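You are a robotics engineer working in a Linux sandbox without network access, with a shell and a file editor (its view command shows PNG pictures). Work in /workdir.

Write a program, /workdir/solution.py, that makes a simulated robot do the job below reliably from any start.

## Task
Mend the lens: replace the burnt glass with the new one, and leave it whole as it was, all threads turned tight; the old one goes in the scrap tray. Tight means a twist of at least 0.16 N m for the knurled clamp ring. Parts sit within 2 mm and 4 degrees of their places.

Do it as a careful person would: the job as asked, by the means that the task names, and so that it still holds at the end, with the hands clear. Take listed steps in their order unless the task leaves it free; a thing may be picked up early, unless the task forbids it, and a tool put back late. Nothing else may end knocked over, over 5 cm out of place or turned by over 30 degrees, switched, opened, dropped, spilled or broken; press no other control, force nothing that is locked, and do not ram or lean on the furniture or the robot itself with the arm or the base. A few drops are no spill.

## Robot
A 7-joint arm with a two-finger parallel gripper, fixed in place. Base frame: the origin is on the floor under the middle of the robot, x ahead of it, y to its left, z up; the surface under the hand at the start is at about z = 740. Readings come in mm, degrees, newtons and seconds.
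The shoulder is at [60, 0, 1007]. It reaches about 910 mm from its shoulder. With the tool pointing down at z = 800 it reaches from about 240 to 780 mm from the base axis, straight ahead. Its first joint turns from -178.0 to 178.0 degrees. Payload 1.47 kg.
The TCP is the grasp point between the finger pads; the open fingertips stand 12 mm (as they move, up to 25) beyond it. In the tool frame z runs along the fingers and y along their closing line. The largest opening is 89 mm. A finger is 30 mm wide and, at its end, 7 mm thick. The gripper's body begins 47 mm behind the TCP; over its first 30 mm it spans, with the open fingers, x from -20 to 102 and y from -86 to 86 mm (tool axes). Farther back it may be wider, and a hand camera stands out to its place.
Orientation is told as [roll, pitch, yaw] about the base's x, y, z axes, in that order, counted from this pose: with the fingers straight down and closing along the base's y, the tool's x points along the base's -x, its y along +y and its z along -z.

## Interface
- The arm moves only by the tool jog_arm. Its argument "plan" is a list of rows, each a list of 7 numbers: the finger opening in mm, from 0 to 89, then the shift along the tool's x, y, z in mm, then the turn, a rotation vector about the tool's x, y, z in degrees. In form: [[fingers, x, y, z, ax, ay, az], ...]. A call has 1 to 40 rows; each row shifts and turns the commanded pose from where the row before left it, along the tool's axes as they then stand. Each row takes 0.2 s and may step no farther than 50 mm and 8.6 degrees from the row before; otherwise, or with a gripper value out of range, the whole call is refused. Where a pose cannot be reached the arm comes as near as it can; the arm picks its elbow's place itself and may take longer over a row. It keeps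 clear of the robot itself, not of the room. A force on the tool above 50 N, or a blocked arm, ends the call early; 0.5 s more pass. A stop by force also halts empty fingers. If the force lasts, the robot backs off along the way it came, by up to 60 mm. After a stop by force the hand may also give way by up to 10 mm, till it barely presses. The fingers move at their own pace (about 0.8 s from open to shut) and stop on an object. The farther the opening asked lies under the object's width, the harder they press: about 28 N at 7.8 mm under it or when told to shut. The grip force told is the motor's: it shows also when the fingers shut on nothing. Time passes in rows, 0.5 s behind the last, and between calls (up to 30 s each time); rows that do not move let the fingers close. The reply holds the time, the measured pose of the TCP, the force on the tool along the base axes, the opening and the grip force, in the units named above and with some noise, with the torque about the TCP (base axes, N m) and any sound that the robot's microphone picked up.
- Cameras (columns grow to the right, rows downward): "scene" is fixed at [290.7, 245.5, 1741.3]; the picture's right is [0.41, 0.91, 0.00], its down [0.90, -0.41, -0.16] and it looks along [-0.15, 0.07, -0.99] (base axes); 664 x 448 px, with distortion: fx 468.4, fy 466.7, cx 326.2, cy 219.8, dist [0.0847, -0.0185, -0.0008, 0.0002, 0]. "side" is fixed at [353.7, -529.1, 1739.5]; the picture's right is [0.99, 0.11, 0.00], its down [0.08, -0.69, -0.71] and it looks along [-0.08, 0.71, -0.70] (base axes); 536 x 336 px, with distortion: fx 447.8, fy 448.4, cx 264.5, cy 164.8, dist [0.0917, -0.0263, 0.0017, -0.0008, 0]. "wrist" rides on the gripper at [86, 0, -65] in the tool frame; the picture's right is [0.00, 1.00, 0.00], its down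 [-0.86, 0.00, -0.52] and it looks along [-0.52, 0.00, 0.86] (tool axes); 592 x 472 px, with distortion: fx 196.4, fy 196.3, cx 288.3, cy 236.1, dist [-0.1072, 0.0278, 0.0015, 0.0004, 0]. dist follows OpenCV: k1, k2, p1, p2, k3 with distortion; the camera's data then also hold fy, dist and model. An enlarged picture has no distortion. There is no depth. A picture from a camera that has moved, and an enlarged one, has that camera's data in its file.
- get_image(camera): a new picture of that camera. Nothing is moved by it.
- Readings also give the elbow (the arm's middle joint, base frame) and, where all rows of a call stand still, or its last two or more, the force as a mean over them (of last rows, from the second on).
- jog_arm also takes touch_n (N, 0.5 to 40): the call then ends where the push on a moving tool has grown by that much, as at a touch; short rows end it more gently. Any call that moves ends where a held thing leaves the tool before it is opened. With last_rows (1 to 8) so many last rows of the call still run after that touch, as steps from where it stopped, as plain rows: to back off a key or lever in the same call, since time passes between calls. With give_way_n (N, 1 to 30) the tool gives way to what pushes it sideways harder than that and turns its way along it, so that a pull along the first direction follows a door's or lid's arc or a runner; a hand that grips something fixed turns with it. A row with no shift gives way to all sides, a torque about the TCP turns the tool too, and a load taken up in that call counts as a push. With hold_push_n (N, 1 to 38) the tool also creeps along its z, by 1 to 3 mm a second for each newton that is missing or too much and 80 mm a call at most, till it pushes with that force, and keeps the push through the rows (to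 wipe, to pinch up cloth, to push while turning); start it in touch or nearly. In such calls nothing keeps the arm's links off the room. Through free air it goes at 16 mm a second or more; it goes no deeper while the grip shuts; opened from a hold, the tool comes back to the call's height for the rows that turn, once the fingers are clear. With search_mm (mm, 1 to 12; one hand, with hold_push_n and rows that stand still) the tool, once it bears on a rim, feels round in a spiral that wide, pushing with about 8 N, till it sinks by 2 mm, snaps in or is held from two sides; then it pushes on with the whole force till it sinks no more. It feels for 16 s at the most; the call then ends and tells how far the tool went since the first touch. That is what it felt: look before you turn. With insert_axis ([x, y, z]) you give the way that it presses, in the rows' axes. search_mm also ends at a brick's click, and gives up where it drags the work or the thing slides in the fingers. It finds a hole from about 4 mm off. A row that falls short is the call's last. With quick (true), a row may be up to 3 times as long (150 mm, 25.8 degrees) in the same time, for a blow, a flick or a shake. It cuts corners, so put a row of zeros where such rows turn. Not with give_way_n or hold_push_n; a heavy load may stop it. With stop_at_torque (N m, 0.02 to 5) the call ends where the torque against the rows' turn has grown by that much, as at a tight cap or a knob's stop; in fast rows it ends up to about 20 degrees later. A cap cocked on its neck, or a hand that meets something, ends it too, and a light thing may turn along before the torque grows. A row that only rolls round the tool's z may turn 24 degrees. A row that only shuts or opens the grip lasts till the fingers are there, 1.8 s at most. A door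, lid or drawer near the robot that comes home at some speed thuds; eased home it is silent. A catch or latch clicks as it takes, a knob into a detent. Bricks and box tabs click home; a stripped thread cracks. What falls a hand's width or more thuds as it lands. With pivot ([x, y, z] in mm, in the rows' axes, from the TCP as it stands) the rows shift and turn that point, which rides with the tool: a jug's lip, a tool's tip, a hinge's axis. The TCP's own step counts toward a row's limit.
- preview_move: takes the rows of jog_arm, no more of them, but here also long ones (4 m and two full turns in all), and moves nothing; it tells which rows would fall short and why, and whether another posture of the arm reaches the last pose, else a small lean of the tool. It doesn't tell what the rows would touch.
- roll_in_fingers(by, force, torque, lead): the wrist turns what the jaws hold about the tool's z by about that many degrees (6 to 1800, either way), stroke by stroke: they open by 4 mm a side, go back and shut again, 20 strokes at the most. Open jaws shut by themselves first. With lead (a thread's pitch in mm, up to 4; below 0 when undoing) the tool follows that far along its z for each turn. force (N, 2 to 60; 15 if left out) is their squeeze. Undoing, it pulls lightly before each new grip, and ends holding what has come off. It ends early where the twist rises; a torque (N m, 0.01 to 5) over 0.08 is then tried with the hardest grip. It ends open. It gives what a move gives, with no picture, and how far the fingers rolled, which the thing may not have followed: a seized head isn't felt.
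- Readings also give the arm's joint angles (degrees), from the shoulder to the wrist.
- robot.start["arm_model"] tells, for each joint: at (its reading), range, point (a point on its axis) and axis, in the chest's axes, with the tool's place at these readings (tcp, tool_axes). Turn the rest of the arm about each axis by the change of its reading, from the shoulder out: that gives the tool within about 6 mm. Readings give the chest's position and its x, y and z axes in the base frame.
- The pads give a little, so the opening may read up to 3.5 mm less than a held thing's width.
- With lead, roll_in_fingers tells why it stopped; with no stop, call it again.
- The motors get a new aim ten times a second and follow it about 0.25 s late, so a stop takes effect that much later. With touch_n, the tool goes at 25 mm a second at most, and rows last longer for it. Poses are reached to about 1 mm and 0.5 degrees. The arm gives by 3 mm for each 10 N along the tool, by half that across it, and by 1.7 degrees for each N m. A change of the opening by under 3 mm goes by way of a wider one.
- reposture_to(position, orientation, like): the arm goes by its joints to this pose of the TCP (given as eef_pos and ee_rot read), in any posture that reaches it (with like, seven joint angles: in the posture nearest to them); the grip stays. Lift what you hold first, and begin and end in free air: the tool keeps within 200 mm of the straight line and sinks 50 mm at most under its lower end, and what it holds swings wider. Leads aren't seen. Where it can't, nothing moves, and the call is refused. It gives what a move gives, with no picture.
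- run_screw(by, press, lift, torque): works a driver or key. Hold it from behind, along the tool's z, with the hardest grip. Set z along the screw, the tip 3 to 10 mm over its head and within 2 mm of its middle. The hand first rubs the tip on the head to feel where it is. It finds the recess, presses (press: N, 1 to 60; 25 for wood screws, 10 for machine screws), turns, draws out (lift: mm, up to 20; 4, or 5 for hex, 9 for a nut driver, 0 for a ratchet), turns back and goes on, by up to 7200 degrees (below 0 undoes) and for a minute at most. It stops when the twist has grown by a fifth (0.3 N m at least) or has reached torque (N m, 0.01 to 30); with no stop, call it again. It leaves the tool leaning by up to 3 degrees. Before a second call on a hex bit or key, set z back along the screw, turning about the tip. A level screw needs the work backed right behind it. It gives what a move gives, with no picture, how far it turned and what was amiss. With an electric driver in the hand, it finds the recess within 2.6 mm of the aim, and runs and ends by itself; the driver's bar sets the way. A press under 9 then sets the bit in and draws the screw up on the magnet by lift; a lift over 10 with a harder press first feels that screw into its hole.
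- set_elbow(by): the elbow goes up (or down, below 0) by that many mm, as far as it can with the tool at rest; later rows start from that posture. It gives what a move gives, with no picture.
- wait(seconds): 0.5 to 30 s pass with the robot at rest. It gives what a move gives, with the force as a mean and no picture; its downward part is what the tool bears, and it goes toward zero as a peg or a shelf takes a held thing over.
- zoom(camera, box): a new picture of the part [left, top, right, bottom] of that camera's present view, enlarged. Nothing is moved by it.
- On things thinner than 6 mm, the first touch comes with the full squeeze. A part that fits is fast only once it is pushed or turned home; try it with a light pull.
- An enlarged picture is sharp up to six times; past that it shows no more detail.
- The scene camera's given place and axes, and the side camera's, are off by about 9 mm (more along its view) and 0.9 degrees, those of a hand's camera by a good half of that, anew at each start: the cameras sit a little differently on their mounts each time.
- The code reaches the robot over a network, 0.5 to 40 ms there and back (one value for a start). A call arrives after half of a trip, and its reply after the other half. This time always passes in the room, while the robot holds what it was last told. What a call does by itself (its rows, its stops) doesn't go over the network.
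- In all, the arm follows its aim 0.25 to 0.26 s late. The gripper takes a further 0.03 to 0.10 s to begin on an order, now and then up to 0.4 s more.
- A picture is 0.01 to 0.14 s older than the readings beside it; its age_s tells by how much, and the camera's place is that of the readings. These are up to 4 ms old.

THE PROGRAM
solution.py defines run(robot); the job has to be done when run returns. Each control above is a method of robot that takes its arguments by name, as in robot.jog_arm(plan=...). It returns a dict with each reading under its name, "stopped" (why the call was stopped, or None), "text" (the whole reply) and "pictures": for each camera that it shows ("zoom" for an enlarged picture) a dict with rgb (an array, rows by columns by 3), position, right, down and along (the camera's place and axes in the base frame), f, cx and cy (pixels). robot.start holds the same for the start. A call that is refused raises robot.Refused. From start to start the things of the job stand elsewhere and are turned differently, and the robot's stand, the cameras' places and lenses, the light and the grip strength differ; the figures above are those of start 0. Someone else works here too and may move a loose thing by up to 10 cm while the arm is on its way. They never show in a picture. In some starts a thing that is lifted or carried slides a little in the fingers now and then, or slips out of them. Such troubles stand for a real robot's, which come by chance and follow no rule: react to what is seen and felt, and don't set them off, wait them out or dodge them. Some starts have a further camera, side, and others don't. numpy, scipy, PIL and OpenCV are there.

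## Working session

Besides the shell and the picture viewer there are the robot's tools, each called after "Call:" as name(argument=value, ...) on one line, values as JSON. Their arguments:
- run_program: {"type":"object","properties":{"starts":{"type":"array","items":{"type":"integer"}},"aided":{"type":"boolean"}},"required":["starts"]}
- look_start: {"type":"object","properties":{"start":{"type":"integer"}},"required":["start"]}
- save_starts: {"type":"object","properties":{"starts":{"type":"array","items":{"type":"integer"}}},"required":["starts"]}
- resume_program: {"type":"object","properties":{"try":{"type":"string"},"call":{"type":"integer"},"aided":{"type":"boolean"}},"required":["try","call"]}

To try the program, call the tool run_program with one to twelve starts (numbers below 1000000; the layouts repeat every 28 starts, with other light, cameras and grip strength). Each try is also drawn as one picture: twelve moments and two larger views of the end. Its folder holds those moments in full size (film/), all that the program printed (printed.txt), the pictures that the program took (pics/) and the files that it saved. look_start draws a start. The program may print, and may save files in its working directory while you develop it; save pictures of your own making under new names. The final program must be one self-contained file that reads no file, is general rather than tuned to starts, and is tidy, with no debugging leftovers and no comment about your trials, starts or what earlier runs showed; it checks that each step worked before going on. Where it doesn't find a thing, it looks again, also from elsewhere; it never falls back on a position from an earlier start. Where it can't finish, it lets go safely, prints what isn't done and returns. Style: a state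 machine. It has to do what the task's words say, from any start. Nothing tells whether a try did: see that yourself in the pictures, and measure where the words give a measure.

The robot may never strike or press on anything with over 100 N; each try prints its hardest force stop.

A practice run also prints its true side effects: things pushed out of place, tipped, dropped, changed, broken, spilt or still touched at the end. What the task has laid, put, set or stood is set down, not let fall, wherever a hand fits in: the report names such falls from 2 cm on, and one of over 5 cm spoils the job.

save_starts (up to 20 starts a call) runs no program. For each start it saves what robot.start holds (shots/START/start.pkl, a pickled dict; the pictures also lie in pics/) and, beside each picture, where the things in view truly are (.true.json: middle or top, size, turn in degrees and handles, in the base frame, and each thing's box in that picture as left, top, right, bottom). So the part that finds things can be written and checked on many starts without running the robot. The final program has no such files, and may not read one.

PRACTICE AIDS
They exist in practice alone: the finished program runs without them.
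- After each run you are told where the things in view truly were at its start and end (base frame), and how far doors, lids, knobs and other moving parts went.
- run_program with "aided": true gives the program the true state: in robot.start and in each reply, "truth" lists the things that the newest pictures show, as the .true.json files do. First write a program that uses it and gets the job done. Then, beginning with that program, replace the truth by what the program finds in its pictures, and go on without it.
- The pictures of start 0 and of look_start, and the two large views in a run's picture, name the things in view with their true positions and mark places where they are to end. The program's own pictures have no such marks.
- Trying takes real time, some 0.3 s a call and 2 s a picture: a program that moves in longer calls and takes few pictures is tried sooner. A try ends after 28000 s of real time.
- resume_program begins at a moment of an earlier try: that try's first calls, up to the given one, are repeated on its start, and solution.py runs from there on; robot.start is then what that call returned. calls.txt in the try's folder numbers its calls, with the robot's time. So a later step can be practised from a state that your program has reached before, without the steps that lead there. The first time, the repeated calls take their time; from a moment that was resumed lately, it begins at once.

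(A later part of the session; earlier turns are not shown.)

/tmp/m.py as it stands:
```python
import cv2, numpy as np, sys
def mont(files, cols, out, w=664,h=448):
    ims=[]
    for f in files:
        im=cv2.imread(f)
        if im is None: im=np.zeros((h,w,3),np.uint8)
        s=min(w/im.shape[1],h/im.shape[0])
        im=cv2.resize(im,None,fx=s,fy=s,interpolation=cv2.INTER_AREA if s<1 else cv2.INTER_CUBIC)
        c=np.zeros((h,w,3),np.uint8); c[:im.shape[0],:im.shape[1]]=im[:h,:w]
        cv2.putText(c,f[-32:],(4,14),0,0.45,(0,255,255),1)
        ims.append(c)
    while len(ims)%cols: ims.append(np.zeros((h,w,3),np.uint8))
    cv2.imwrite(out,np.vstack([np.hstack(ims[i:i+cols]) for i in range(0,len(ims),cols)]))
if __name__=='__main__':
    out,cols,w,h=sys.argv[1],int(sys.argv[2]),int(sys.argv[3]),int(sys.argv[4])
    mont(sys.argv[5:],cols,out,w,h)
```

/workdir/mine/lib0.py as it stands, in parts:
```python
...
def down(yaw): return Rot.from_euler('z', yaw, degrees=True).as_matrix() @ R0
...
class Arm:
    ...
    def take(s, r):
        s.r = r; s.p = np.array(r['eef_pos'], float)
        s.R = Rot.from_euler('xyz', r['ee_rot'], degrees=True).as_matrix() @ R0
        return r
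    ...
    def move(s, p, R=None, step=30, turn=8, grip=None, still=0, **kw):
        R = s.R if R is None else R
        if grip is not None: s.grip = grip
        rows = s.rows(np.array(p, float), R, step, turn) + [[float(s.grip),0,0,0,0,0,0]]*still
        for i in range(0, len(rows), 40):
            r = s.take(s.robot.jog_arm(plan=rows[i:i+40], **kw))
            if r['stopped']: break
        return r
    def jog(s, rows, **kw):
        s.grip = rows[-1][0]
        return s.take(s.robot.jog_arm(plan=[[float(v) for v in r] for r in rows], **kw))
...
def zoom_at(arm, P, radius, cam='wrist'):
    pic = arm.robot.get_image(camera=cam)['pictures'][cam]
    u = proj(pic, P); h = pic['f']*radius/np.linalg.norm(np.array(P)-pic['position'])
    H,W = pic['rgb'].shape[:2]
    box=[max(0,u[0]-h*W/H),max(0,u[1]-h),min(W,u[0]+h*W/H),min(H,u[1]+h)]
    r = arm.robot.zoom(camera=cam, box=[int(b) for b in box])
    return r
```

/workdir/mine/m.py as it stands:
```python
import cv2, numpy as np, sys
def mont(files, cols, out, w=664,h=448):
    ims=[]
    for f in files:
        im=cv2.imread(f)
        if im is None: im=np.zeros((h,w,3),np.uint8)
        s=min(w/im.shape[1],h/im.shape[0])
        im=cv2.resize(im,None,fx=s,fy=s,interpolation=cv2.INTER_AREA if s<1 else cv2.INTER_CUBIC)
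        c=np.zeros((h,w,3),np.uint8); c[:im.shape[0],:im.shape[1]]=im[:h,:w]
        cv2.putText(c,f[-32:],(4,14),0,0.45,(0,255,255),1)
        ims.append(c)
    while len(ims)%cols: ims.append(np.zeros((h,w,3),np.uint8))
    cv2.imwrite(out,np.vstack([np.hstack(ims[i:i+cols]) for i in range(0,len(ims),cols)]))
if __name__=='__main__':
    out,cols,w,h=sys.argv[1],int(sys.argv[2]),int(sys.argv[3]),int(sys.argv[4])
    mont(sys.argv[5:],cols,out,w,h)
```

Call:
run_program(starts=[10], aided=true)

```text
start 10: the program ran to its end; ended at 41 s after 28 calls; force stops 0; side effects: none; picture: runs/003_start10/film.png
truly, at the start (base frame, mm): new glass middle [200.0, 471.0, 747.0], turned 78.0 degrees; green thrust ring middle [293.0, 548.0, 824.0], turned -45.0 degrees; knurled clamp ring middle [293.0, 548.0, 819.0], turned -45.0 degrees; burnt glass middle [293.0, 548.0, 814.0], turned -45.0 degrees; lens scrap top [425.0, 329.0, 744.0], turned -58.0 degrees; scrap tray middle [425.0, 329.0, 752.0], turned -58.0 degrees
truly, at the end (base frame, mm): new glass middle [200.0, 471.0, 747.0], turned 78.0 degrees; green thrust ring middle [293.0, 548.0, 824.0], turned -45.0 degrees; knurled clamp ring middle [293.0, 548.0, 819.0], turned -45.0 degrees; burnt glass middle [293.0, 548.0, 814.0], turned -45.0 degrees; lens scrap top [425.0, 329.0, 744.0], turned -58.0 degrees; rubber pad middle [159.0, 654.0, 744.0], turned -45.0 degrees; lens leaflet middle [416.0, 681.0, 873.0], turned -49.0 degrees; scrap tray middle [425.0, 329.0, 752.0], turned -58.0 degrees
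08.8, 35.2, -28.6, 111.9, 25.7, 39.0, -160.7] | joints allow a turn about the tool's z of: [230.0, -70.0] | stopped in row 16: the force on the tool changed by as much as was asked; the commanded pose now lies on the row's line, as far along as the tool got
70 t: 23.5 | eef_pos: [140.0, 531.3, 758.9] | ee_rot: [0.1, 0.2, 45.0] | contact_force: [-0.3, -0.7, 0.6] | moment: [-0.02, -0.02, 0.03] | grip_width: 69.9 | grip_force: 0.6 | joint angles: [107.6, 34.2, -27.8, 111.6, 24.3, 40.1, -160.0] | joints allow a turn about the tool's z of: [230.0, -70.0] | stopped in row 13: the force on the tool changed by as much as was asked; the commanded pose now lies on the row's line, as far along as the tool got
60 t: 27.8 | eef_pos: [139.9, 531.4, 761.4] | ee_rot: [-0.1, -0.2, 45.0] | contact_force: [0.7, -0.2, 0.9] | moment: [-0.03, 0.01, 0.0] | grip_width: 60.0 | grip_force: 0.0 | joint angles: [107.1, 33.6, -27.1, 112.0, 22.9, 39.7, -158.9] | joints allow a turn about the tool's z of: [240.0, -70.0] | stopped in row 12: the force on the tool changed by as much as was asked; the commanded pose now lies on the row's line, as far along as the tool got
46 t: 31.6 | eef_pos: [140.0, 530.8, 763.5] | ee_rot: [0.0, 0.3, 45.0] | contact_force: [-0.4, -0.8, 0.5] | moment: [0.02, -0.02, 0.0] | grip_width: 46.0 | grip_force: 0.1 | joint angles: [106.1, 33.1, -26.2, 111.7, 22.2, 40.3, -158.7] | joints allow a turn about the tool's z of: [240.0, -70.0] | stopped in row 10: the force on the tool changed by as much as was asked; the commanded pose now lies on the row's line, as far along as the tool got
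30 t: 35.4 | eef_pos: [140.2, 530.2, 765.3] | ee_rot: [0.3, -0.2, 45.0] | contact_force: [0.4, -1.5, 0.9] | moment: [0.01, 0.0, -0.01] | grip_width: 29.9 | grip_force: 0.1 | joint angles: [105.5, 32.4, -25.5, 112.6, 21.5, 39.3, -158.2] | joints allow a turn about the tool's z of: [240.0, -70.0] | stopped in row 10: the force on the tool changed by as much as was asked; the commanded pose now lies on the row's line, as far along as the tool got
0 t: 39.3 | eef_pos: [139.5, 532.1, 764.3] | ee_rot: [-0.1, -0.2, 45.0] | contact_force: [0.3, -0.6, 0.3] | moment: [0.01, 0.0, 0.06] | grip_width: 0.0 | grip_force: 18.7 | joint angles: [105.0, 32.7, -24.8, 111.9, 20.5, 39.7, -157.3] | joints allow a turn about the tool's z of: [250.0, -70.0] | stopped in row 10: the force on the tool changed by as much as was asked; the commanded pose now lies on the row's line, as far along as the tool got
```

```bash
cd /workdir; head -c 5000 runs/003_start10/printed.txt; ls runs/003_start10/pics | grep png | tr '\n' ' '
```

```text
t: 1.8 | eef_pos: [354.5, 145.0, 1049.6] | ee_rot: [0.1, 0.2, 45.0] | contact_force: [0.7, -0.2, 0.9] | moment: [0.01, 0.0, 0.02] | grip_width: 88.7 | grip_force: 0.0 | joint angles: [81.7, -41.7, -39.6, 129.3, -25.1, 85.8, -173.0] | joints allow a turn about the tool's z of: [360.0, -60.0]
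dict_keys(['stopped', 'text', 't', 'eef_pos', 'ee_rot', 'contact_force', 'moment', 'grip_width', 'grip_force', 'joint angles', 'elbow', "joints allow a turn about the tool's z of", 'chest position', 'chest axes', 'truth', 'pictures']) dict_keys([])
t: 5.1 | eef_pos: [294.5, 548.6, 985.5] | ee_rot: [-0.3, 0.0, 44.8] | contact_force: [0.8, 0.2, 0.3] | moment: [-0.02, -0.03, 0.0] | grip_width: 88.7 | grip_force: 0.1 | joint angles: [94.6, 29.3, -37.5, 80.5, 17.5, 76.3, -168.3] | joints allow a turn about the tool's z of: [360.0, -10.0]
t: 6.5 | eef_pos: [292.4, 547.9, 885.3] | ee_rot: [0.2, -0.1, 45.4] | contact_force: [0.2, -0.2, 0.6] | moment: [-0.01, 0.04, 0.02] | grip_width: 88.7 | grip_force: 0.0 | joint angles: [95.2, 33.0, -35.6, 92.0, 21.2, 61.8, -171.5] | joints allow a turn about the tool's z of: [360.0, -10.0]
{'position': array([230.8, 486.4, 950. ]), 'right': array([-0.711 ,  0.7032,  0.004 ]), 'down': array([0.603 , 0.6067, 0.518 ]), 'along': array([ 0.3618,  0.3707, -0.8554]), 'f': 539.6, 'cx': 303.3, 'cy': 177.9, 'age_s': 0.045} dict_keys(['stopped', 'text', '2.75 times; it has an f, cx and cy of its own', 'truth', 'pictures'])
t: 7.5 | eef_pos: [292.2, 547.8, 854.6] | ee_rot: [0.2, -0.1, 44.9] | contact_force: [0.3, -0.8, 0.8] | moment: [0.03, -0.01, -0.03] | grip_width: 88.7 | grip_force: 0.1 | joint angles: [95.6, 35.6, -35.6, 93.7, 23.7, 58.3, -172.4] | joints allow a turn about the tool's z of: [360.0, -10.0]
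t: 8.3 | eef_pos: [292.1, 547.7, 854.8] | ee_rot: [0.2, -0.1, 44.9] | contact_force: [-0.1, -0.6, -0.8] | mean force: [-0.08, -0.07, 0.15] | moment: [0.05, 0.01, 0.02] | grip_width: 88.7 | grip_force: 0.1 | joint angles: [95.6, 35.5, -35.6, 93.8, 23.6, 58.2, -172.4] | joints allow a turn about the tool's z of: [360.0, -10.0]
t: 9.1 | eef_pos: [292.1, 547.8, 854.7] | ee_rot: [0.2, -0.1, 44.9] | contact_force: [-1.1, 0.1, 0.7] | mean force: [0.03, -0.05, 0.08] | moment: [-0.03, 0.01, -0.01] | grip_width: 88.7 | grip_force: 0.0 | joint angles: [95.6, 35.5, -35.6, 93.8, 23.6, 58.2, -172.4] | joints allow a turn about the tool's z of: [360.0, -10.0]
t: 9.8 | eef_pos: [292.1, 547.7, 854.7] | ee_rot: [0.2, -0.1, 44.9] | contact_force: [-0.6, 0.0, 0.8] | mean force: [0.03, 0.06, 0.39] | moment: [0.0, 0.0, 0.02] | grip_width: 88.7 | grip_force: 0.1 | joint angles: [95.6, 35.5, -35.6, 93.8, 23.6, 58.2, -172.4] | joints allow a turn about the tool's z of: [360.0, -10.0]
t: 11.7 | eef_pos: [200.5, 471.8, 948.1] | ee_rot: [-0.3, 0.1, 45.0] | contact_force: [-0.4, 0.4, 0.8] | moment: [-0.01, -0.02, -0.03] | grip_width: 88.7 | grip_force: 0.1 | joint angles: [111.4, 7.0, -39.4, 113.6, 4.8, 61.3, -155.1] | joints allow a turn about the tool's z of: [360.0, -20.0]
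t: 13.4 | eef_pos: [200.3, 470.9, 785.3] | ee_rot: [0.0, 0.2, 44.9] | contact_force: [0.4, -0.7, 0.1] | moment: [0.03, 0.0, 0.03] | grip_width: 88.7 | grip_force: 0.1 | joint angles: [107.6, 24.9, -34.8, 122.6, 22.6, 38.9, -167.6] | joints allow a turn about the tool's z of: [230.0, -20.0]
89 t: 19.1 | eef_pos: [139.1, 531.1, 752.5] | ee_rot: [0.0, -0.3, 45.0] | contact_force: [0.8, -0.6, 1.2] | moment: [0.03, -0.01, 0.0] | grip_width: 88.7 | grip_force: 0.0 | joint angles: [108.8, 35.2, -28.6, 111.9, 25.7, 39.0, -160.7] | joints allow a turn about the tool's z of: [230.0, -70.0] | stopped in row 16: the force on the tool changed by as much as was asked; the commanded pose now lies on the row's line, as far along as the tool got
70 t: 23.5 | eef_pos: [140.0, 531.3, 758.9] | ee_rot: [0.1, 0.2, 45.0] | contact_force: [-0.3, -0.7, 0.6] | moment: [-0.02, -0.02, 0.03] | grip_width: 69.9 | grip_force: 0.6 | joint angles: [107.6, 34.2, -27.8, 111.6, 24.3, 40.1, -160.0] | joints allow a turn about the tool's z of: [230.0, -70.0] | stopped in row 13: the force on the tool changed by as much as was asked; the commanded pose now lies on the row's line, as far along as the tool got
60 t: 27.8 | eef_pos: [139.9, 531.4, 761.4] | ee_rot: [-0.1, -0.2, 45.0] | contact_force: [0.7, -0.2, 0.9] | moment: [-0.03, 0.01, 0.0] | grip_width: 60.0 | grip_force: 0.0 | joint angles: [107.1, 33.6, -27.1, 112.0, 22.9, 39.7, -158.9] | joints allow a turn about the tool's z of: [240.0, -70.0] | stopped in row 12: the force on the tool changed by as much as was asked; the commanded pose now lies on the row's line, as far along as the tool got
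46 t: 31.6 | eef_pos: [140.0, 530.8, 763.5] | ee_rot: [0.0, 0.3, 45.0] | contact_force: [-0.4, -0.8, 0.5] | moment: [0.02, -0.02, 0.0] | grip_width: 46.0 | grip_force: 0.1 | joint angles: [106.1, 33.1, -26.2, 111.7, 22.2, 40.3, -158.7] | joints allow a turn about the tool's z of: [240.0, -70.0] | stopped in row 10: the force on the tool changed by a000_scene.png 000_side.png 000_wrist.png 005_wrist.png 006_zoom.png 008_wrist.png 009_zoom.png 016_wrist.png 017_zoom.png 
```

```bash
cd /workdir; python3 mine/m.py mine/a.png 2 592 472 runs/003_start10/pics/{008_wrist,006_zoom,009_zoom,017_zoom}.png
```

```text
(no output)
```

View /workdir/mine/a.png

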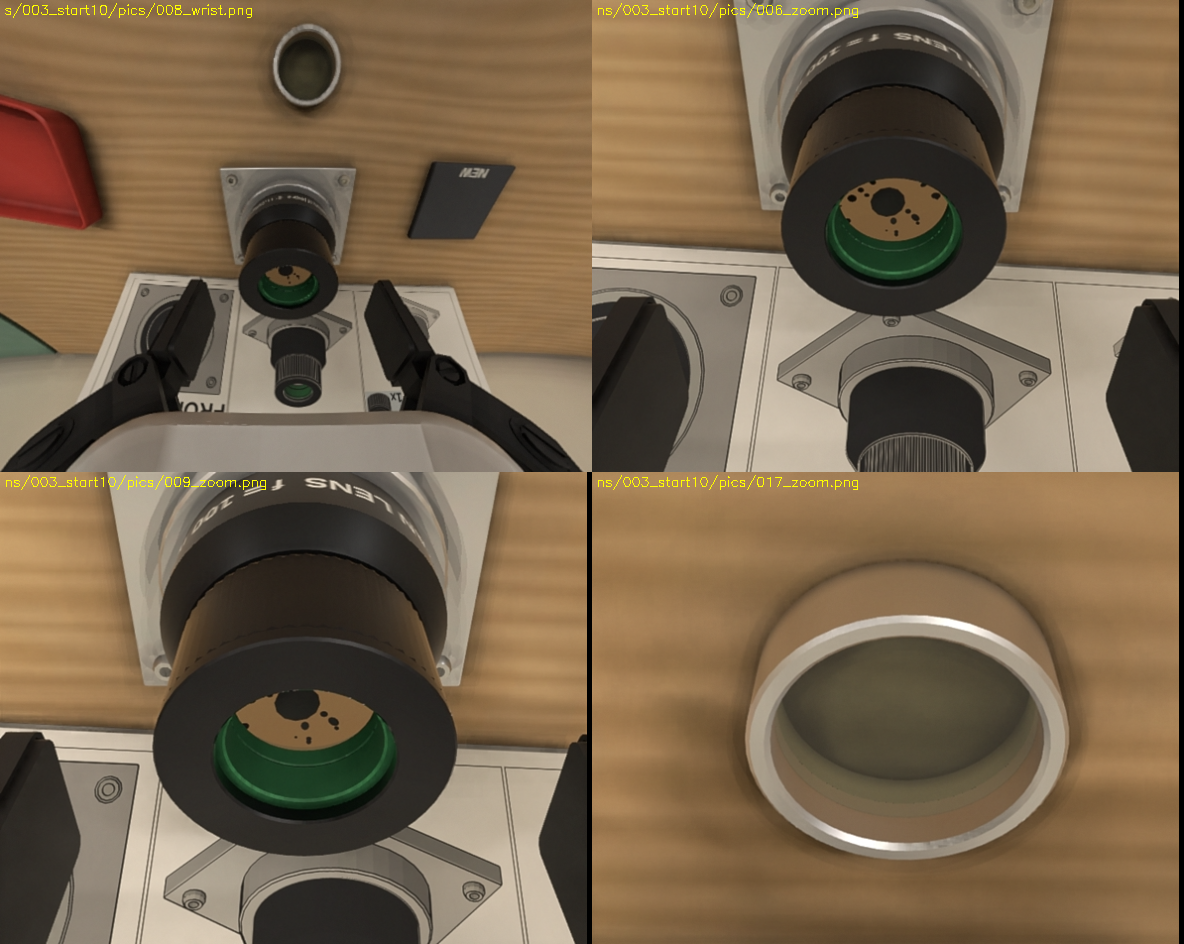

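```bash
cd /workdir; cat >> mine/lib0.py <<'EOF'
def short(r):
    ex=[l for l in r['text'].split('\n') if not l.startswith(('chest','elbow','t:','eef_pos','ee_rot','contact_force','moment','grip_','joint','mean force'))]
    return f"t{r['t']} p{r['eef_pos']} r{r['ee_rot']} F{r.get('mean force',r['contact_force'])} M{r['moment']} w{r['grip_width']} g{r['grip_force']} j7 {r['joint angles'][6]} "+' | '.join(ex)
def tr(r,*names):
    return '; '.join(f"{t['name'][:6]} {t.get('centre')} y{t['yaw']} t{t.get('tilt')} {t.get('foot_top_z')}" for t in r.get('truth',[]) if t['name'][:3] in names)
EOF
cat > /tmp/p.py <<'EOF'
def run(robot):
    a = Arm(robot)
    L = np.array([293.0,548.0,835])
    R = down(-20)
    r=a.move([a.p[0],a.p[1],1050], R)
    r=a.move(L+[0,0,100], R)
    r=a.move(L+[0,0,30], R, grip=76)
    r=a.move(L+[0,0,2], R, step=10, still=3); print(short(r))
    r=a.jog([[50,0,0,0,0,0,0]]*5); print(short(r))
    r=zoom_at(a,L-[0,0,15],50); print(tr(r,'knu'))
    for i in range(8):
        r=a.take(robot.roll_in_fingers(by=-180, force=40, lead=-1.5)); print(short(r))
        r=robot.get_image(camera='wrist'); print(tr(r,'knu'))
        if a.r['grip_force']>5: break
    r=zoom_at(a,L-[0,0,15],50)
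EOF
cat mine/lib0.py /tmp/p.py > solution.py
```

```text
(no output)
```

Call:
run_program(starts=[10], aided=true)

```text
start 10: the program ran to its end; ended at 185 s after 25 calls; force stops 0; side effects: none; picture: runs/004_start10/film.png
truly, at the start (base frame, mm): new glass middle [200.0, 471.0, 747.0], turned 78.0 degrees; green thrust ring middle [293.0, 548.0, 824.0], turned -45.0 degrees; knurled clamp ring middle [293.0, 548.0, 819.0], turned -45.0 degrees; burnt glass middle [293.0, 548.0, 814.0], turned -45.0 degrees; lens scrap top [425.0, 329.0, 744.0], turned -58.0 degrees; scrap tray middle [425.0, 329.0, 752.0], turned -58.0 degrees
truly, at the end (base frame, mm): new glass middle [200.0, 471.0, 747.0], turned 78.0 degrees; green thrust ring middle [293.0, 548.0, 824.0], turned -45.0 degrees; knurled clamp ring middle [293.0, 548.0, 824.0], turned -42.0 degrees; burnt glass middle [293.0, 548.0, 814.0], turned -45.0 degrees; lens scrap top [425.0, 329.0, 744.0], turned -58.0 degrees; lens leaflet middle [416.0, 681.0, 873.0], turned -49.0 degrees; rubber pad middle [159.0, 654.0, 744.0], turned -45.0 degrees; scrap tray middle [425.0, 329.0, 752.0], turned -58.0 degrees
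t7.6 p[293.0, 547.7, 836.6] r[0.2, 0.1, -19.9] F[0.03, 0.23, 0.06] M[-0.03, 0.03, 0.03] w76.0 g0.0 j7 -97.5 
t9.6 p[293.1, 548.0, 836.9] r[0.3, 0.1, -19.9] F[0.27, 0.93, 0.15] M[0.02, -0.03, 0.0] w59.4 g20.8 j7 -97.5 
knurle [293.0, 548.0, 819.0] y-45.0 t0 [803.0, 835.0]
t29.4 p[293.5, 548.1, 837.7] r[0.1, 0.2, -19.6] F[0.08, -0.13, 0.05] M[-0.01, -0.01, -0.02] w73.6 g0.1 j7 -90.2 fingers rolled: -180.0 | strokes: 3
knurle [293.0, 548.0, 820.0] y135.0 t0 [804.0, 836.0]
t50.4 p[293.5, 548.2, 838.4] r[-0.3, 0.5, -19.4] F[-0.17, 0.21, -0.06] M[-0.02, -0.05, -0.03] w73.6 g0.1 j7 -87.3 fingers rolled: -180.0 | strokes: 3
knurle [293.0, 548.0, 821.0] y-45.0 t0 [804.0, 837.0]
t70.9 p[293.8, 548.3, 839.4] r[-1.0, 0.5, -18.9] F[0.22, 0.04, 0.12] M[0.02, 0.0, -0.04] w74.0 g0.1 j7 -85.4 fingers rolled: -180.0 | strokes: 3
knurle [293.0, 548.0, 821.0] y135.0 t0 [805.0, 838.0]
t91.0 p[293.2, 548.4, 840.4] r[-1.1, 0.4, -18.7] F[0.22, 0.09, -0.14] M[0.0, 0.0, -0.04] w74.0 g0.2 j7 -83.7 fingers rolled: -180.0 | strokes: 3
knurle [293.0, 548.0, 822.0] y-45.0 t0 [806.0, 838.0]
t110.8 p[293.4, 548.3, 841.6] r[-1.2, 0.4, -18.1] F[-0.21, -0.13, 0.03] M[0.0, -0.03, 0.02] w74.0 g0.1 j7 -83.0 fingers rolled: -180.0 | strokes: 3
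knurle [293.0, 548.0, 823.0] y135.0 t0 [807.0, 839.0]
t131.9 p[293.6, 548.7, 843.0] r[-1.7, 0.6, -18.0] F[-0.02, -0.18, 0.05] M[-0.01, 0.02, 0.02] w74.0 g0.0 j7 -82.5 fingers rolled: -180.0 | strokes: 3
knurle [293.0, 548.0, 824.0] y-45.0 t0 [807.0, 840.0]
t158.4 p[293.0, 547.4, 846.1] r[0.0, 2.0, 41.2] F[-0.06, -0.02, -0.08] M[-0.01, 0.01, 0.03] w74.5 g0.0 j7 -136.6 fingers rolled: -180.0 | strokes: 3
knurle [293.0, 548.0, 824.0] y-42.0 t0 [808.0, 840.0]
t184.9 p[296.5, 550.4, 848.7] r[-0.3, 2.0, 38.2] F[-0.08, -0.01, -0.08] M[0.0, 0.01, 0.05] w74.4 g0.1 j7 -133.7 fingers rolled: -180.0 | strokes: 3
knurle [293.0, 548.0, 824.0] y-42.0 t0 [808.0, 840.0]
```

```bash
cd /workdir; cat runs/004_start10/calls.txt | tr '\n' ';'; cat > /tmp/p.py <<'EOF'
def run(robot):
    a = Arm(robot)
    L = np.array([293.0,548.0,835])
    R = down(-100)
    r=a.move([a.p[0],a.p[1],1050], R)
    r=a.move(L+[0,0,100], R)
    r=a.move(L+[0,0,30], R, grip=72)
    for i in range(4):
        r=a.move(L+[0,0,2], R, step=10, still=2); print(short(r))
    for k in range(7):
        r=a.jog([[0,0,0,0,0,0,0]]*5); print('grip',short(r))
        for j in range(3):
            r=a.jog([[0,0,0,-1.5*7.5/360,0,0,-7.5]]*8+[[0,0,0,0,0,0,0]]*3); print(short(r))
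        if k>=5:
            r=a.jog([[0,0,0,-0.5,0,0,0]]*4+[[0,0,0,0,0,0,0]]*3); print('pull',short(r))
            if r['mean force'][2]>-4: break
            r=a.jog([[0,0,0,0.5,0,0,0]]*4+[[0,0,0,0,0,0,0]]*3); print('unpull',short(r))
        r=a.jog([[72,0,0,0,0,0,0]]*3+[[72,0,0,0,0,0,22.5]]*8+[[72,0,0,0,0,0,0]]*2); print('back',short(r))
    r=zoom_at(a,L-[0,0,15],50); print(tr(r,'knu'))
    r=a.jog([[0,0,0,-2,0,0,0]]*20+[[0,0,0,0,0,0,0]]*3, touch_n=15); print('lift',short(r))
    r=zoom_at(a,L-[0,0,0],60); print(tr(r,'knu'))
EOF
cat mine/lib0.py /tmp/p.py > solution.py
```

```text
1 1.2 s jog_arm;2 4.7 s jog_arm;3 5.9 s jog_arm;4 7.6 s jog_arm;5 9.6 s jog_arm;6 9.6 s get_image;7 9.6 s zoom;8 29.4 s roll_in_fingers;9 29.4 s get_image;10 50.4 s roll_in_fingers;11 50.5 s get_image;12 70.9 s roll_in_fingers;13 70.9 s get_image;14 91.0 s roll_in_fingers;15 91.0 s get_image;16 110.8 s roll_in_fingers;17 110.8 s get_image;18 131.9 s roll_in_fingers;19 131.9 s get_image;20 158.4 s roll_in_fingers;21 158.4 s get_image;22 184.9 s roll_in_fingers;23 184.9 s get_image;24 184.9 s get_image;25 185.0 s zoom;
```

Call:
run_program(starts=[10], aided=true)

```text
start 10: the program ran to its end; ended at 99 s after 42 calls; force stops 0; side effects: lens ring is still touched; picture: runs/005_start10/film.png
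truly, at the start (base frame, mm): new glass middle [200.0, 471.0, 747.0], turned 78.0 degrees; green thrust ring middle [293.0, 548.0, 824.0], turned -45.0 degrees; knurled clamp ring middle [293.0, 548.0, 819.0], turned -45.0 degrees; burnt glass middle [293.0, 548.0, 814.0], turned -45.0 degrees; lens scrap top [425.0, 329.0, 744.0], turned -58.0 degrees; scrap tray middle [425.0, 329.0, 752.0], turned -58.0 degrees
truly, at the end (base frame, mm): new glass middle [200.0, 471.0, 747.0], turned 78.0 degrees; green thrust ring middle [293.0, 548.0, 824.0], turned -45.0 degrees; knurled clamp ring middle [293.0, 548.0, 865.0], turned -44.0 degrees; burnt glass middle [293.0, 548.0, 814.0], turned -45.0 degrees; lens scrap top [425.0, 329.0, 744.0], turned -58.0 degrees; lens leaflet middle [416.0, 681.0, 873.0], turned -49.0 degrees; rubber pad middle [159.0, 654.0, 744.0], turned -45.0 degrees; scrap tray middle [425.0, 329.0, 752.0], turned -58.0 degrees
 p[293.5, 547.7, 837.2] r[0.1, 0.1, -100.2] F[0.64, -0.06, 0.27] M[0.0, -0.04, -0.02] w58.3 g23.8 j7 -9.4 
t44.5 p[293.8, 547.8, 837.5] r[0.0, 0.1, -40.0] F[0.46, -3.78, 2.07] M[0.01, 0.01, -0.01] w58.3 g23.9 j7 -64.7 
t47.2 p[293.8, 548.1, 837.7] r[0.0, 0.0, 19.8] F[2.22, 1.25, 2.04] M[-0.07, 0.01, -0.05] w58.3 g23.6 j7 -120.2 
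t50.0 p[293.5, 548.2, 837.9] r[0.0, 0.0, 80.0] F[2.57, 1.57, 2.14] M[-0.07, -0.02, 0.0] w58.3 g23.7 j7 -175.0 
back t53.7 p[293.0, 547.6, 837.4] r[0.3, 0.3, -100.2] F[0.08, 0.03, 0.15] M[0.02, 0.01, 0.0] w72.1 g0.0 j7 -8.9 
grip t55.6 p[293.4, 547.5, 837.5] r[0.3, 0.2, -100.2] F[0.26, -1.61, 0.48] M[0.01, -0.01, 0.03] w58.7 g24.0 j7 -8.9 
t58.4 p[293.6, 547.7, 837.5] r[0.3, -0.1, -40.1] F[-0.28, -1.69, 1.91] M[0.0, -0.01, 0.02] w58.7 g23.6 j7 -65.0 
t61.1 p[293.6, 547.9, 837.8] r[0.3, -0.3, 20.0] F[2.29, 1.64, 2.08] M[-0.02, 0.03, -0.01] w58.7 g23.7 j7 -120.1 
t63.9 p[293.5, 548.1, 838.0] r[0.1, -0.1, 80.1] F[1.02, -0.65, 2.59] M[0.13, 0.1, -0.03] w58.7 g23.8 j7 -175.8 
back t67.2 p[292.9, 548.4, 836.6] r[0.0, -0.1, -100.1] F[-0.03, -0.09, 0.03] M[0.02, 0.0, -0.02] w72.0 g0.1 j7 -9.8 
grip t69.2 p[293.4, 548.3, 836.8] r[0.1, -0.1, -100.1] F[0.28, 0.09, 0.16] M[-0.04, 0.01, -0.02] w58.3 g23.5 j7 -9.8 
t71.9 p[293.2, 548.2, 837.1] r[0.1, -0.1, -40.2] F[0.03, -0.72, 2.34] M[-0.07, 0.05, 0.02] w58.3 g23.2 j7 -64.7 
t74.6 p[293.3, 547.7, 837.6] r[0.1, -0.1, 19.9] F[-0.09, -1.27, 2.43] M[-0.01, -0.02, 0.01] w58.3 g24.0 j7 -119.8 
t77.4 p[293.5, 547.6, 837.9] r[0.1, -0.1, 80.1] F[-0.03, -2.56, 3.37] M[0.01, 0.04, -0.05] w58.3 g23.8 j7 -175.6 
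back t81.3 p[293.0, 548.2, 836.7] r[0.2, 0.1, -100.0] F[0.22, -0.14, 0.32] M[-0.02, 0.02, 0.0] w72.3 g0.1 j7 -9.5 
grip t83.3 p[293.4, 548.1, 836.8] r[0.3, 0.1, -100.1] F[0.46, 0.34, 0.38] M[0.01, 0.0, -0.01] w58.4 g23.6 j7 -9.5 
t86.0 p[293.4, 548.0, 837.1] r[0.2, 0.1, -40.2] F[0.44, -0.47, -0.01] M[-0.02, 0.0, 0.03] w58.4 g23.8 j7 -64.5 
t88.8 p[293.4, 547.9, 837.2] r[0.2, -0.1, 19.8] F[0.06, 0.5, 0.06] M[0.01, 0.01, -0.01] w58.4 g23.9 j7 -120.2 
t91.5 p[293.2, 548.1, 837.5] r[0.2, -0.1, 80.1] F[0.02, -0.28, 2.47] M[-0.04, 0.02, -0.03] w58.4 g24.0 j7 -175.2 
pull t93.4 p[293.1, 548.1, 838.3] r[0.1, -0.1, 79.9] F[0.35, -0.03, -0.52] M[0.01, -0.04, 0.04] w58.4 g23.9 j7 -175.1 
knurle [293.0, 548.0, 824.0] y-44.0 t0 [808.0, 841.0]
lift t98.7 p[292.9, 548.1, 878.8] r[0.2, -0.1, 79.9] F[0.14, -0.14, -0.43] M[0.01, 0.01, -0.01] w58.4 g23.6 j7 -175.9 
knurle [293.0, 548.0, 865.0] y-44.0 t0 [849.0, 881.0]
```

```bash
cd /workdir; cat runs/005_start10/printed.txt | head -30
```

```text
t9.4 p[293.7, 547.0, 836.6] r[-0.1, 0.0, -100.2] F[-0.31, 0.07, -0.34] M[0.0, 0.02, 0.02] w72.0 g0.1 j7 -9.9 
t10.5 p[292.8, 548.2, 836.4] r[-0.1, 0.0, -100.2] F[-0.11, 0.03, -0.11] M[-0.01, -0.02, 0.0] w72.0 g0.1 j7 -9.8 
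t11.7 p[293.2, 548.6, 837.8] r[-0.1, 0.0, -99.7] F[0.03, 0.26, 0.03] M[-0.01, 0.01, -0.03] w72.0 g0.0 j7 -10.3 
t12.8 p[293.2, 548.3, 837.1] r[0.1, 0.2, -100.0] F[0.26, 0.09, 0.02] M[0.03, 0.03, 0.02] w72.0 g0.1 j7 -9.8 
grip t14.8 p[293.4, 548.2, 837.2] r[0.1, 0.2, -100.0] F[1.04, 1.26, 0.23] M[-0.04, 0.03, -0.01] w58.6 g23.9 j7 -9.8 
t17.5 p[293.4, 548.2, 837.4] r[0.1, 0.2, -40.1] F[0.67, -0.69, 2.6] M[0.01, 0.03, -0.03] w58.6 g23.4 j7 -64.9 
t20.2 p[293.3, 547.9, 837.9] r[0.1, 0.0, 19.9] F[0.35, -0.5, 2.89] M[-0.03, 0.01, -0.05] w58.6 g23.8 j7 -120.7 
t23.0 p[293.4, 547.9, 838.1] r[0.1, -0.2, 80.1] F[0.55, -0.65, 2.5] M[0.02, 0.02, -0.05] w58.6 g23.8 j7 -175.6 
back t26.3 p[292.9, 547.7, 837.0] r[0.2, 0.4, -100.1] F[0.39, -0.13, -0.1] M[0.0, -0.03, -0.01] w71.9 g0.0 j7 -9.5 
grip t28.2 p[293.0, 547.6, 837.0] r[0.3, 0.4, -100.0] F[0.15, -0.07, -0.1] M[0.01, -0.02, -0.02] w58.6 g24.2 j7 -9.5 
t31.0 p[293.3, 547.8, 837.3] r[0.4, 0.0, -40.1] F[2.59, -2.17, 1.17] M[-0.02, 0.01, -0.03] w58.6 g23.8 j7 -64.5 
t33.7 p[293.3, 548.0, 837.5] r[0.4, -0.4, 19.9] F[2.33, 1.01, 1.15] M[0.04, 0.02, -0.01] w58.6 g23.9 j7 -120.3 
t36.5 p[293.5, 548.2, 838.0] r[0.2, -0.2, 80.0] F[3.32, 0.53, 1.78] M[0.12, 0.23, -0.04] w58.6 g23.8 j7 -175.3 
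back t39.8 p[292.6, 548.2, 837.3] r[0.3, 0.4, -100.2] F[-0.17, 0.06, 0.27] M[-0.01, 0.0, -0.01] w72.0 g0.0 j7 -9.2 
grip t41.8 p[293.5, 547.7, 837.2] r[0.1, 0.1, -100.2] F[0.64, -0.06, 0.27] M[0.0, -0.04, -0.02] w58.3 g23.8 j7 -9.4 
t44.5 p[293.8, 547.8, 837.5] r[0.0, 0.1, -40.0] F[0.46, -3.78, 2.07] M[0.01, 0.01, -0.01] w58.3 g23.9 j7 -64.7 
t47.2 p[293.8, 548.1, 837.7] r[0.0, 0.0, 19.8] F[2.22, 1.25, 2.04] M[-0.07, 0.01, -0.05] w58.3 g23.6 j7 -120.2 
t50.0 p[293.5, 548.2, 837.9] r[0.0, 0.0, 80.0] F[2.57, 1.57, 2.14] M[-0.07, -0.02, 0.0] w58.3 g23.7 j7 -175.0 
back t53.7 p[293.0, 547.6, 837.4] r[0.3, 0.3, -100.2] F[0.08, 0.03, 0.15] M[0.02, 0.01, 0.0] w72.1 g0.0 j7 -8.9 
grip t55.6 p[293.4, 547.5, 837.5] r[0.3, 0.2, -100.2] F[0.26, -1.61, 0.48] M[0.01, -0.01, 0.03] w58.7 g24.0 j7 -8.9 
t58.4 p[293.6, 547.7, 837.5] r[0.3, -0.1, -40.1] F[-0.28, -1.69, 1.91] M[0.0, -0.01, 0.02] w58.7 g23.6 j7 -65.0 
t61.1 p[293.6, 547.9, 837.8] r[0.3, -0.3, 20.0] F[2.29, 1.64, 2.08] M[-0.02, 0.03, -0.01] w58.7 g23.7 j7 -120.1 
t63.9 p[293.5, 548.1, 838.0] r[0.1, -0.1, 80.1] F[1.02, -0.65, 2.59] M[0.13, 0.1, -0.03] w58.7 g23.8 j7 -175.8 
back t67.2 p[292.9, 548.4, 836.6] r[0.0, -0.1, -100.1] F[-0.03, -0.09, 0.03] M[0.02, 0.0, -0.02] w72.0 g0.1 j7 -9.8 
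grip t69.2 p[293.4, 548.3, 836.8] r[0.1, -0.1, -100.1] F[0.28, 0.09, 0.16] M[-0.04, 0.01, -0.02] w58.3 g23.5 j7 -9.8 
t71.9 p[293.2, 548.2, 837.1] r[0.1, -0.1, -40.2] F[0.03, -0.72, 2.34] M[-0.07, 0.05, 0.02] w58.3 g23.2 j7 -64.7 
t74.6 p[293.3, 547.7, 837.6] r[0.1, -0.1, 19.9] F[-0.09, -1.27, 2.43] M[-0.01, -0.02, 0.01] w58.3 g24.0 j7 -119.8 
t77.4 p[293.5, 547.6, 837.9] r[0.1, -0.1, 80.1] F[-0.03, -2.56, 3.37] M[0.01, 0.04, -0.05] w58.3 g23.8 j7 -175.6 
back t81.3 p[293.0, 548.2, 836.7] r[0.2, 0.1, -100.0] F[0.22, -0.14, 0.32] M[-0.02, 0.02, 0.0] w72.3 g0.1 j7 -9.5 
grip t83.3 p[293.4, 548.1, 836.8] r[0.3, 0.1, -100.1] F[0.46, 0.34, 0.38] M[0.01, 0.0, -0.01] w58.4 g23.6 j7 -9.5 
```

```bash
cd /workdir; cat > /tmp/p.py <<'EOF'
def run(robot):
    a = Arm(robot)
    L = np.array([293.0,548.0,835])
    def still(n=3): return a.jog([[a.grip,0,0,0,0,0,0]]*n)
    def setdown(P,z0,z1,w):
        a.move([a.p[0],a.p[1],930]); a.move([P[0],P[1],930],R); a.move([P[0],P[1],z0],R)
        r=a.move([P[0],P[1],z1],R,step=2,touch_n=3); print('down',short(r))
        r=a.jog([[w,0,0,0,0,0,0]]*3); 
        a.move([P[0],P[1],790],R); r=zoom_at(a,[P[0],P[1],755],45); print(tr(r,'knu','gre','bur','new'))
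        a.move([P[0],P[1],930],R)
    R = down(0)
    a.move([a.p[0],a.p[1],930],R)
    zoom_at(a,a.p,50)
    setdown([110,560],785,750,80)
    a.move(L+[0,0,95],R); a.move(L+[0,0,25],R,grip=62)
    zoom_at(a,L-[0,0,20],45)
    a.move([293,548,846],R,still=2); r=a.jog([[0,0,0,0,0,0,0]]*5); print('grip green',short(r))
    r=a.move([293,548,900],R,step=5,still=3); print(short(r))
    r=zoom_at(a,a.p-[0,0,20],45); print(tr(r,'knu','gre','bur','new'))
    setdown([120,470],785,750,62)
    a.move(L+[0,0,95],R); a.move(L+[0,0,15],R,grip=62)
    zoom_at(a,L-[0,0,20],45)
    a.move([293,548,836],R,still=2); r=a.jog([[0,0,0,0,0,0,0]]*5); print('grip burnt',short(r))
    r=a.move([293,548,900],R,step=5,still=3); print(short(r))
    r=zoom_at(a,a.p-[0,0,20],45); print(tr(r,'knu','gre','bur','new'))
    setdown([425,329],795,750,62)
    a.move(L+[0,0,95],R); a.move(L+[0,0,5],R,grip=89)
    zoom_at(a,L-[0,0,30],45)
EOF
cat mine/lib0.py /tmp/p.py > solution.py; tail -3 runs/005_start10/calls.txt
```

```text
40 98.7 s jog_arm
41 98.7 s get_image
42 98.7 s zoom
```

Call:
resume_program(try="005_start10", call=40, aided=true)

```text
start 10: the program ran to its end; ended at 157 s after 52 calls; force stops 0; side effects: none; picture: runs/006_start10/film.png
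truly, at the start (base frame, mm): new glass middle [200.0, 471.0, 747.0], turned 78.0 degrees; green thrust ring middle [293.0, 548.0, 824.0], turned -45.0 degrees; knurled clamp ring middle [293.0, 548.0, 819.0], turned -45.0 degrees; burnt glass middle [293.0, 548.0, 814.0], turned -45.0 degrees; lens scrap top [425.0, 329.0, 744.0], turned -58.0 degrees; scrap tray middle [425.0, 329.0, 752.0], turned -58.0 degrees
truly, at the end (base frame, mm): new glass middle [200.0, 471.0, 747.0], turned 78.0 degrees; green thrust ring middle [120.0, 471.0, 747.0], turned -45.0 degrees; knurled clamp ring middle [110.0, 560.0, 756.0], turned -124.0 degrees; burnt glass middle [427.0, 329.0, 751.0], turned -45.0 degrees; lens scrap top [425.0, 329.0, 744.0], turned -58.0 degrees; lens leaflet middle [416.0, 681.0, 873.0], turned -49.0 degrees; rubber pad middle [159.0, 654.0, 744.0], turned -45.0 degrees; scrap tray middle [425.0, 329.0, 752.0], turned -58.0 degrees
down t107.1 p[109.9, 560.1, 776.6] r[0.0, -0.2, 0.0] F[0.2, -0.5, -0.6] M[0.0, 0.0, -0.01] w58.4 g23.8 j7 -77.1 stopped in row 6: the force on the tool changed by as much as was asked; the commanded pose now lies on the row's line, as far along as the tool got
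new gl [200.0, 471.0, 747.0] y78.0 t0 [740.0, 755.0]; green  [293.0, 548.0, 824.0] y-45.0 t0 [816.0, 831.0]; knurle [110.0, 560.0, 756.0] y-124.0 t0 [740.0, 772.0]; burnt  [293.0, 548.0, 814.0] y-45.0 t0 [806.0, 821.0]
grip green t117.4 p[293.8, 547.9, 846.5] r[-0.3, -0.1, 0.0] F[0.14, -0.13, -0.09] M[0.01, -0.02, -0.01] w46.2 g24.2 j7 -99.1 
t120.8 p[293.0, 547.3, 899.6] r[0.2, 0.1, 0.0] F[0.02, -0.14, -0.11] M[0.01, 0.01, 0.0] w46.2 g23.6 j7 -100.9 
new gl [200.0, 471.0, 747.0] y78.0 t0 [740.0, 755.0]; green  [293.0, 548.0, 877.0] y-45.0 t0 [869.0, 884.0]; knurle [110.0, 560.0, 756.0] y-124.0 t0 [740.0, 772.0]; burnt  [293.0, 548.0, 814.0] y-45.0 t0 [806.0, 821.0]
down t127.8 p[120.2, 471.0, 770.6] r[-0.2, -0.1, -0.1] F[0.6, 0.5, 0.5] M[0.03, -0.01, 0.0] w46.2 g23.6 j7 -79.7 stopped in row 9: the force on the tool changed by as much as was asked; the commanded pose now lies on the row's line, as far along as the tool got
new gl [200.0, 471.0, 747.0] y78.0 t0 [740.0, 755.0]; green  [120.0, 471.0, 747.0] y-45.0 t0 [740.0, 755.0]; knurle [110.0, 560.0, 756.0] y-124.0 t0 [740.0, 772.0]; burnt  [293.0, 548.0, 814.0] y-45.0 t0 [806.0, 821.0]
grip burnt t137.9 p[291.9, 547.8, 836.3] r[0.0, -0.2, 0.1] F[0.0, -0.01, -0.06] M[-0.03, -0.02, 0.01] w45.8 g23.9 j7 -98.4 
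t141.7 p[293.3, 546.8, 900.4] r[-0.1, 0.2, -0.4] F[-0.05, -0.13, -0.4] M[0.01, -0.02, 0.02] w45.8 g23.9 j7 -100.4 
new gl [200.0, 471.0, 747.0] y78.0 t0 [740.0, 755.0]; green  [120.0, 471.0, 747.0] y-45.0 t0 [740.0, 755.0]; knurle [110.0, 560.0, 756.0] y-124.0 t0 [740.0, 772.0]; burnt  [295.0, 547.0, 878.0] y-45.0 t0 [870.0, 885.0]
down t149.6 p[425.6, 328.7, 774.4] r[0.1, -0.1, 0.1] F[0.4, 0.1, 0.5] M[-0.05, 0.03, 0.0] w45.8 g23.1 j7 -124.5 stopped in row 13: the force on the tool changed by as much as was asked; the commanded pose now lies on the row's line, as far along as the tool got
new gl [200.0, 471.0, 747.0] y78.0 t0 [740.0, 755.0]; green  [120.0, 471.0, 747.0] y-45.0 t0 [740.0, 755.0]; knurle [110.0, 560.0, 756.0] y-124.0 t0 [740.0, 772.0]; burnt  [427.0, 329.0, 751.0] y-45.0 t0 [744.0, 759.0]
```

```bash
cd /workdir; ls runs/006_start10/pics/*zoom.png | tr '\n' ' '; python3 mine/m.py mine/a.png 3 592 472 $(ls runs/006_start10/pics/*zoom.png | tail -9)
```

```text
runs/006_start10/pics/059_zoom.png runs/006_start10/pics/069_zoom.png runs/006_start10/pics/074_zoom.png runs/006_start10/pics/080_zoom.png runs/006_start10/pics/090_zoom.png runs/006_start10/pics/095_zoom.png runs/006_start10/pics/101_zoom.png runs/006_start10/pics/110_zoom.png runs/006_start10/pics/116_zoom.png 
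```

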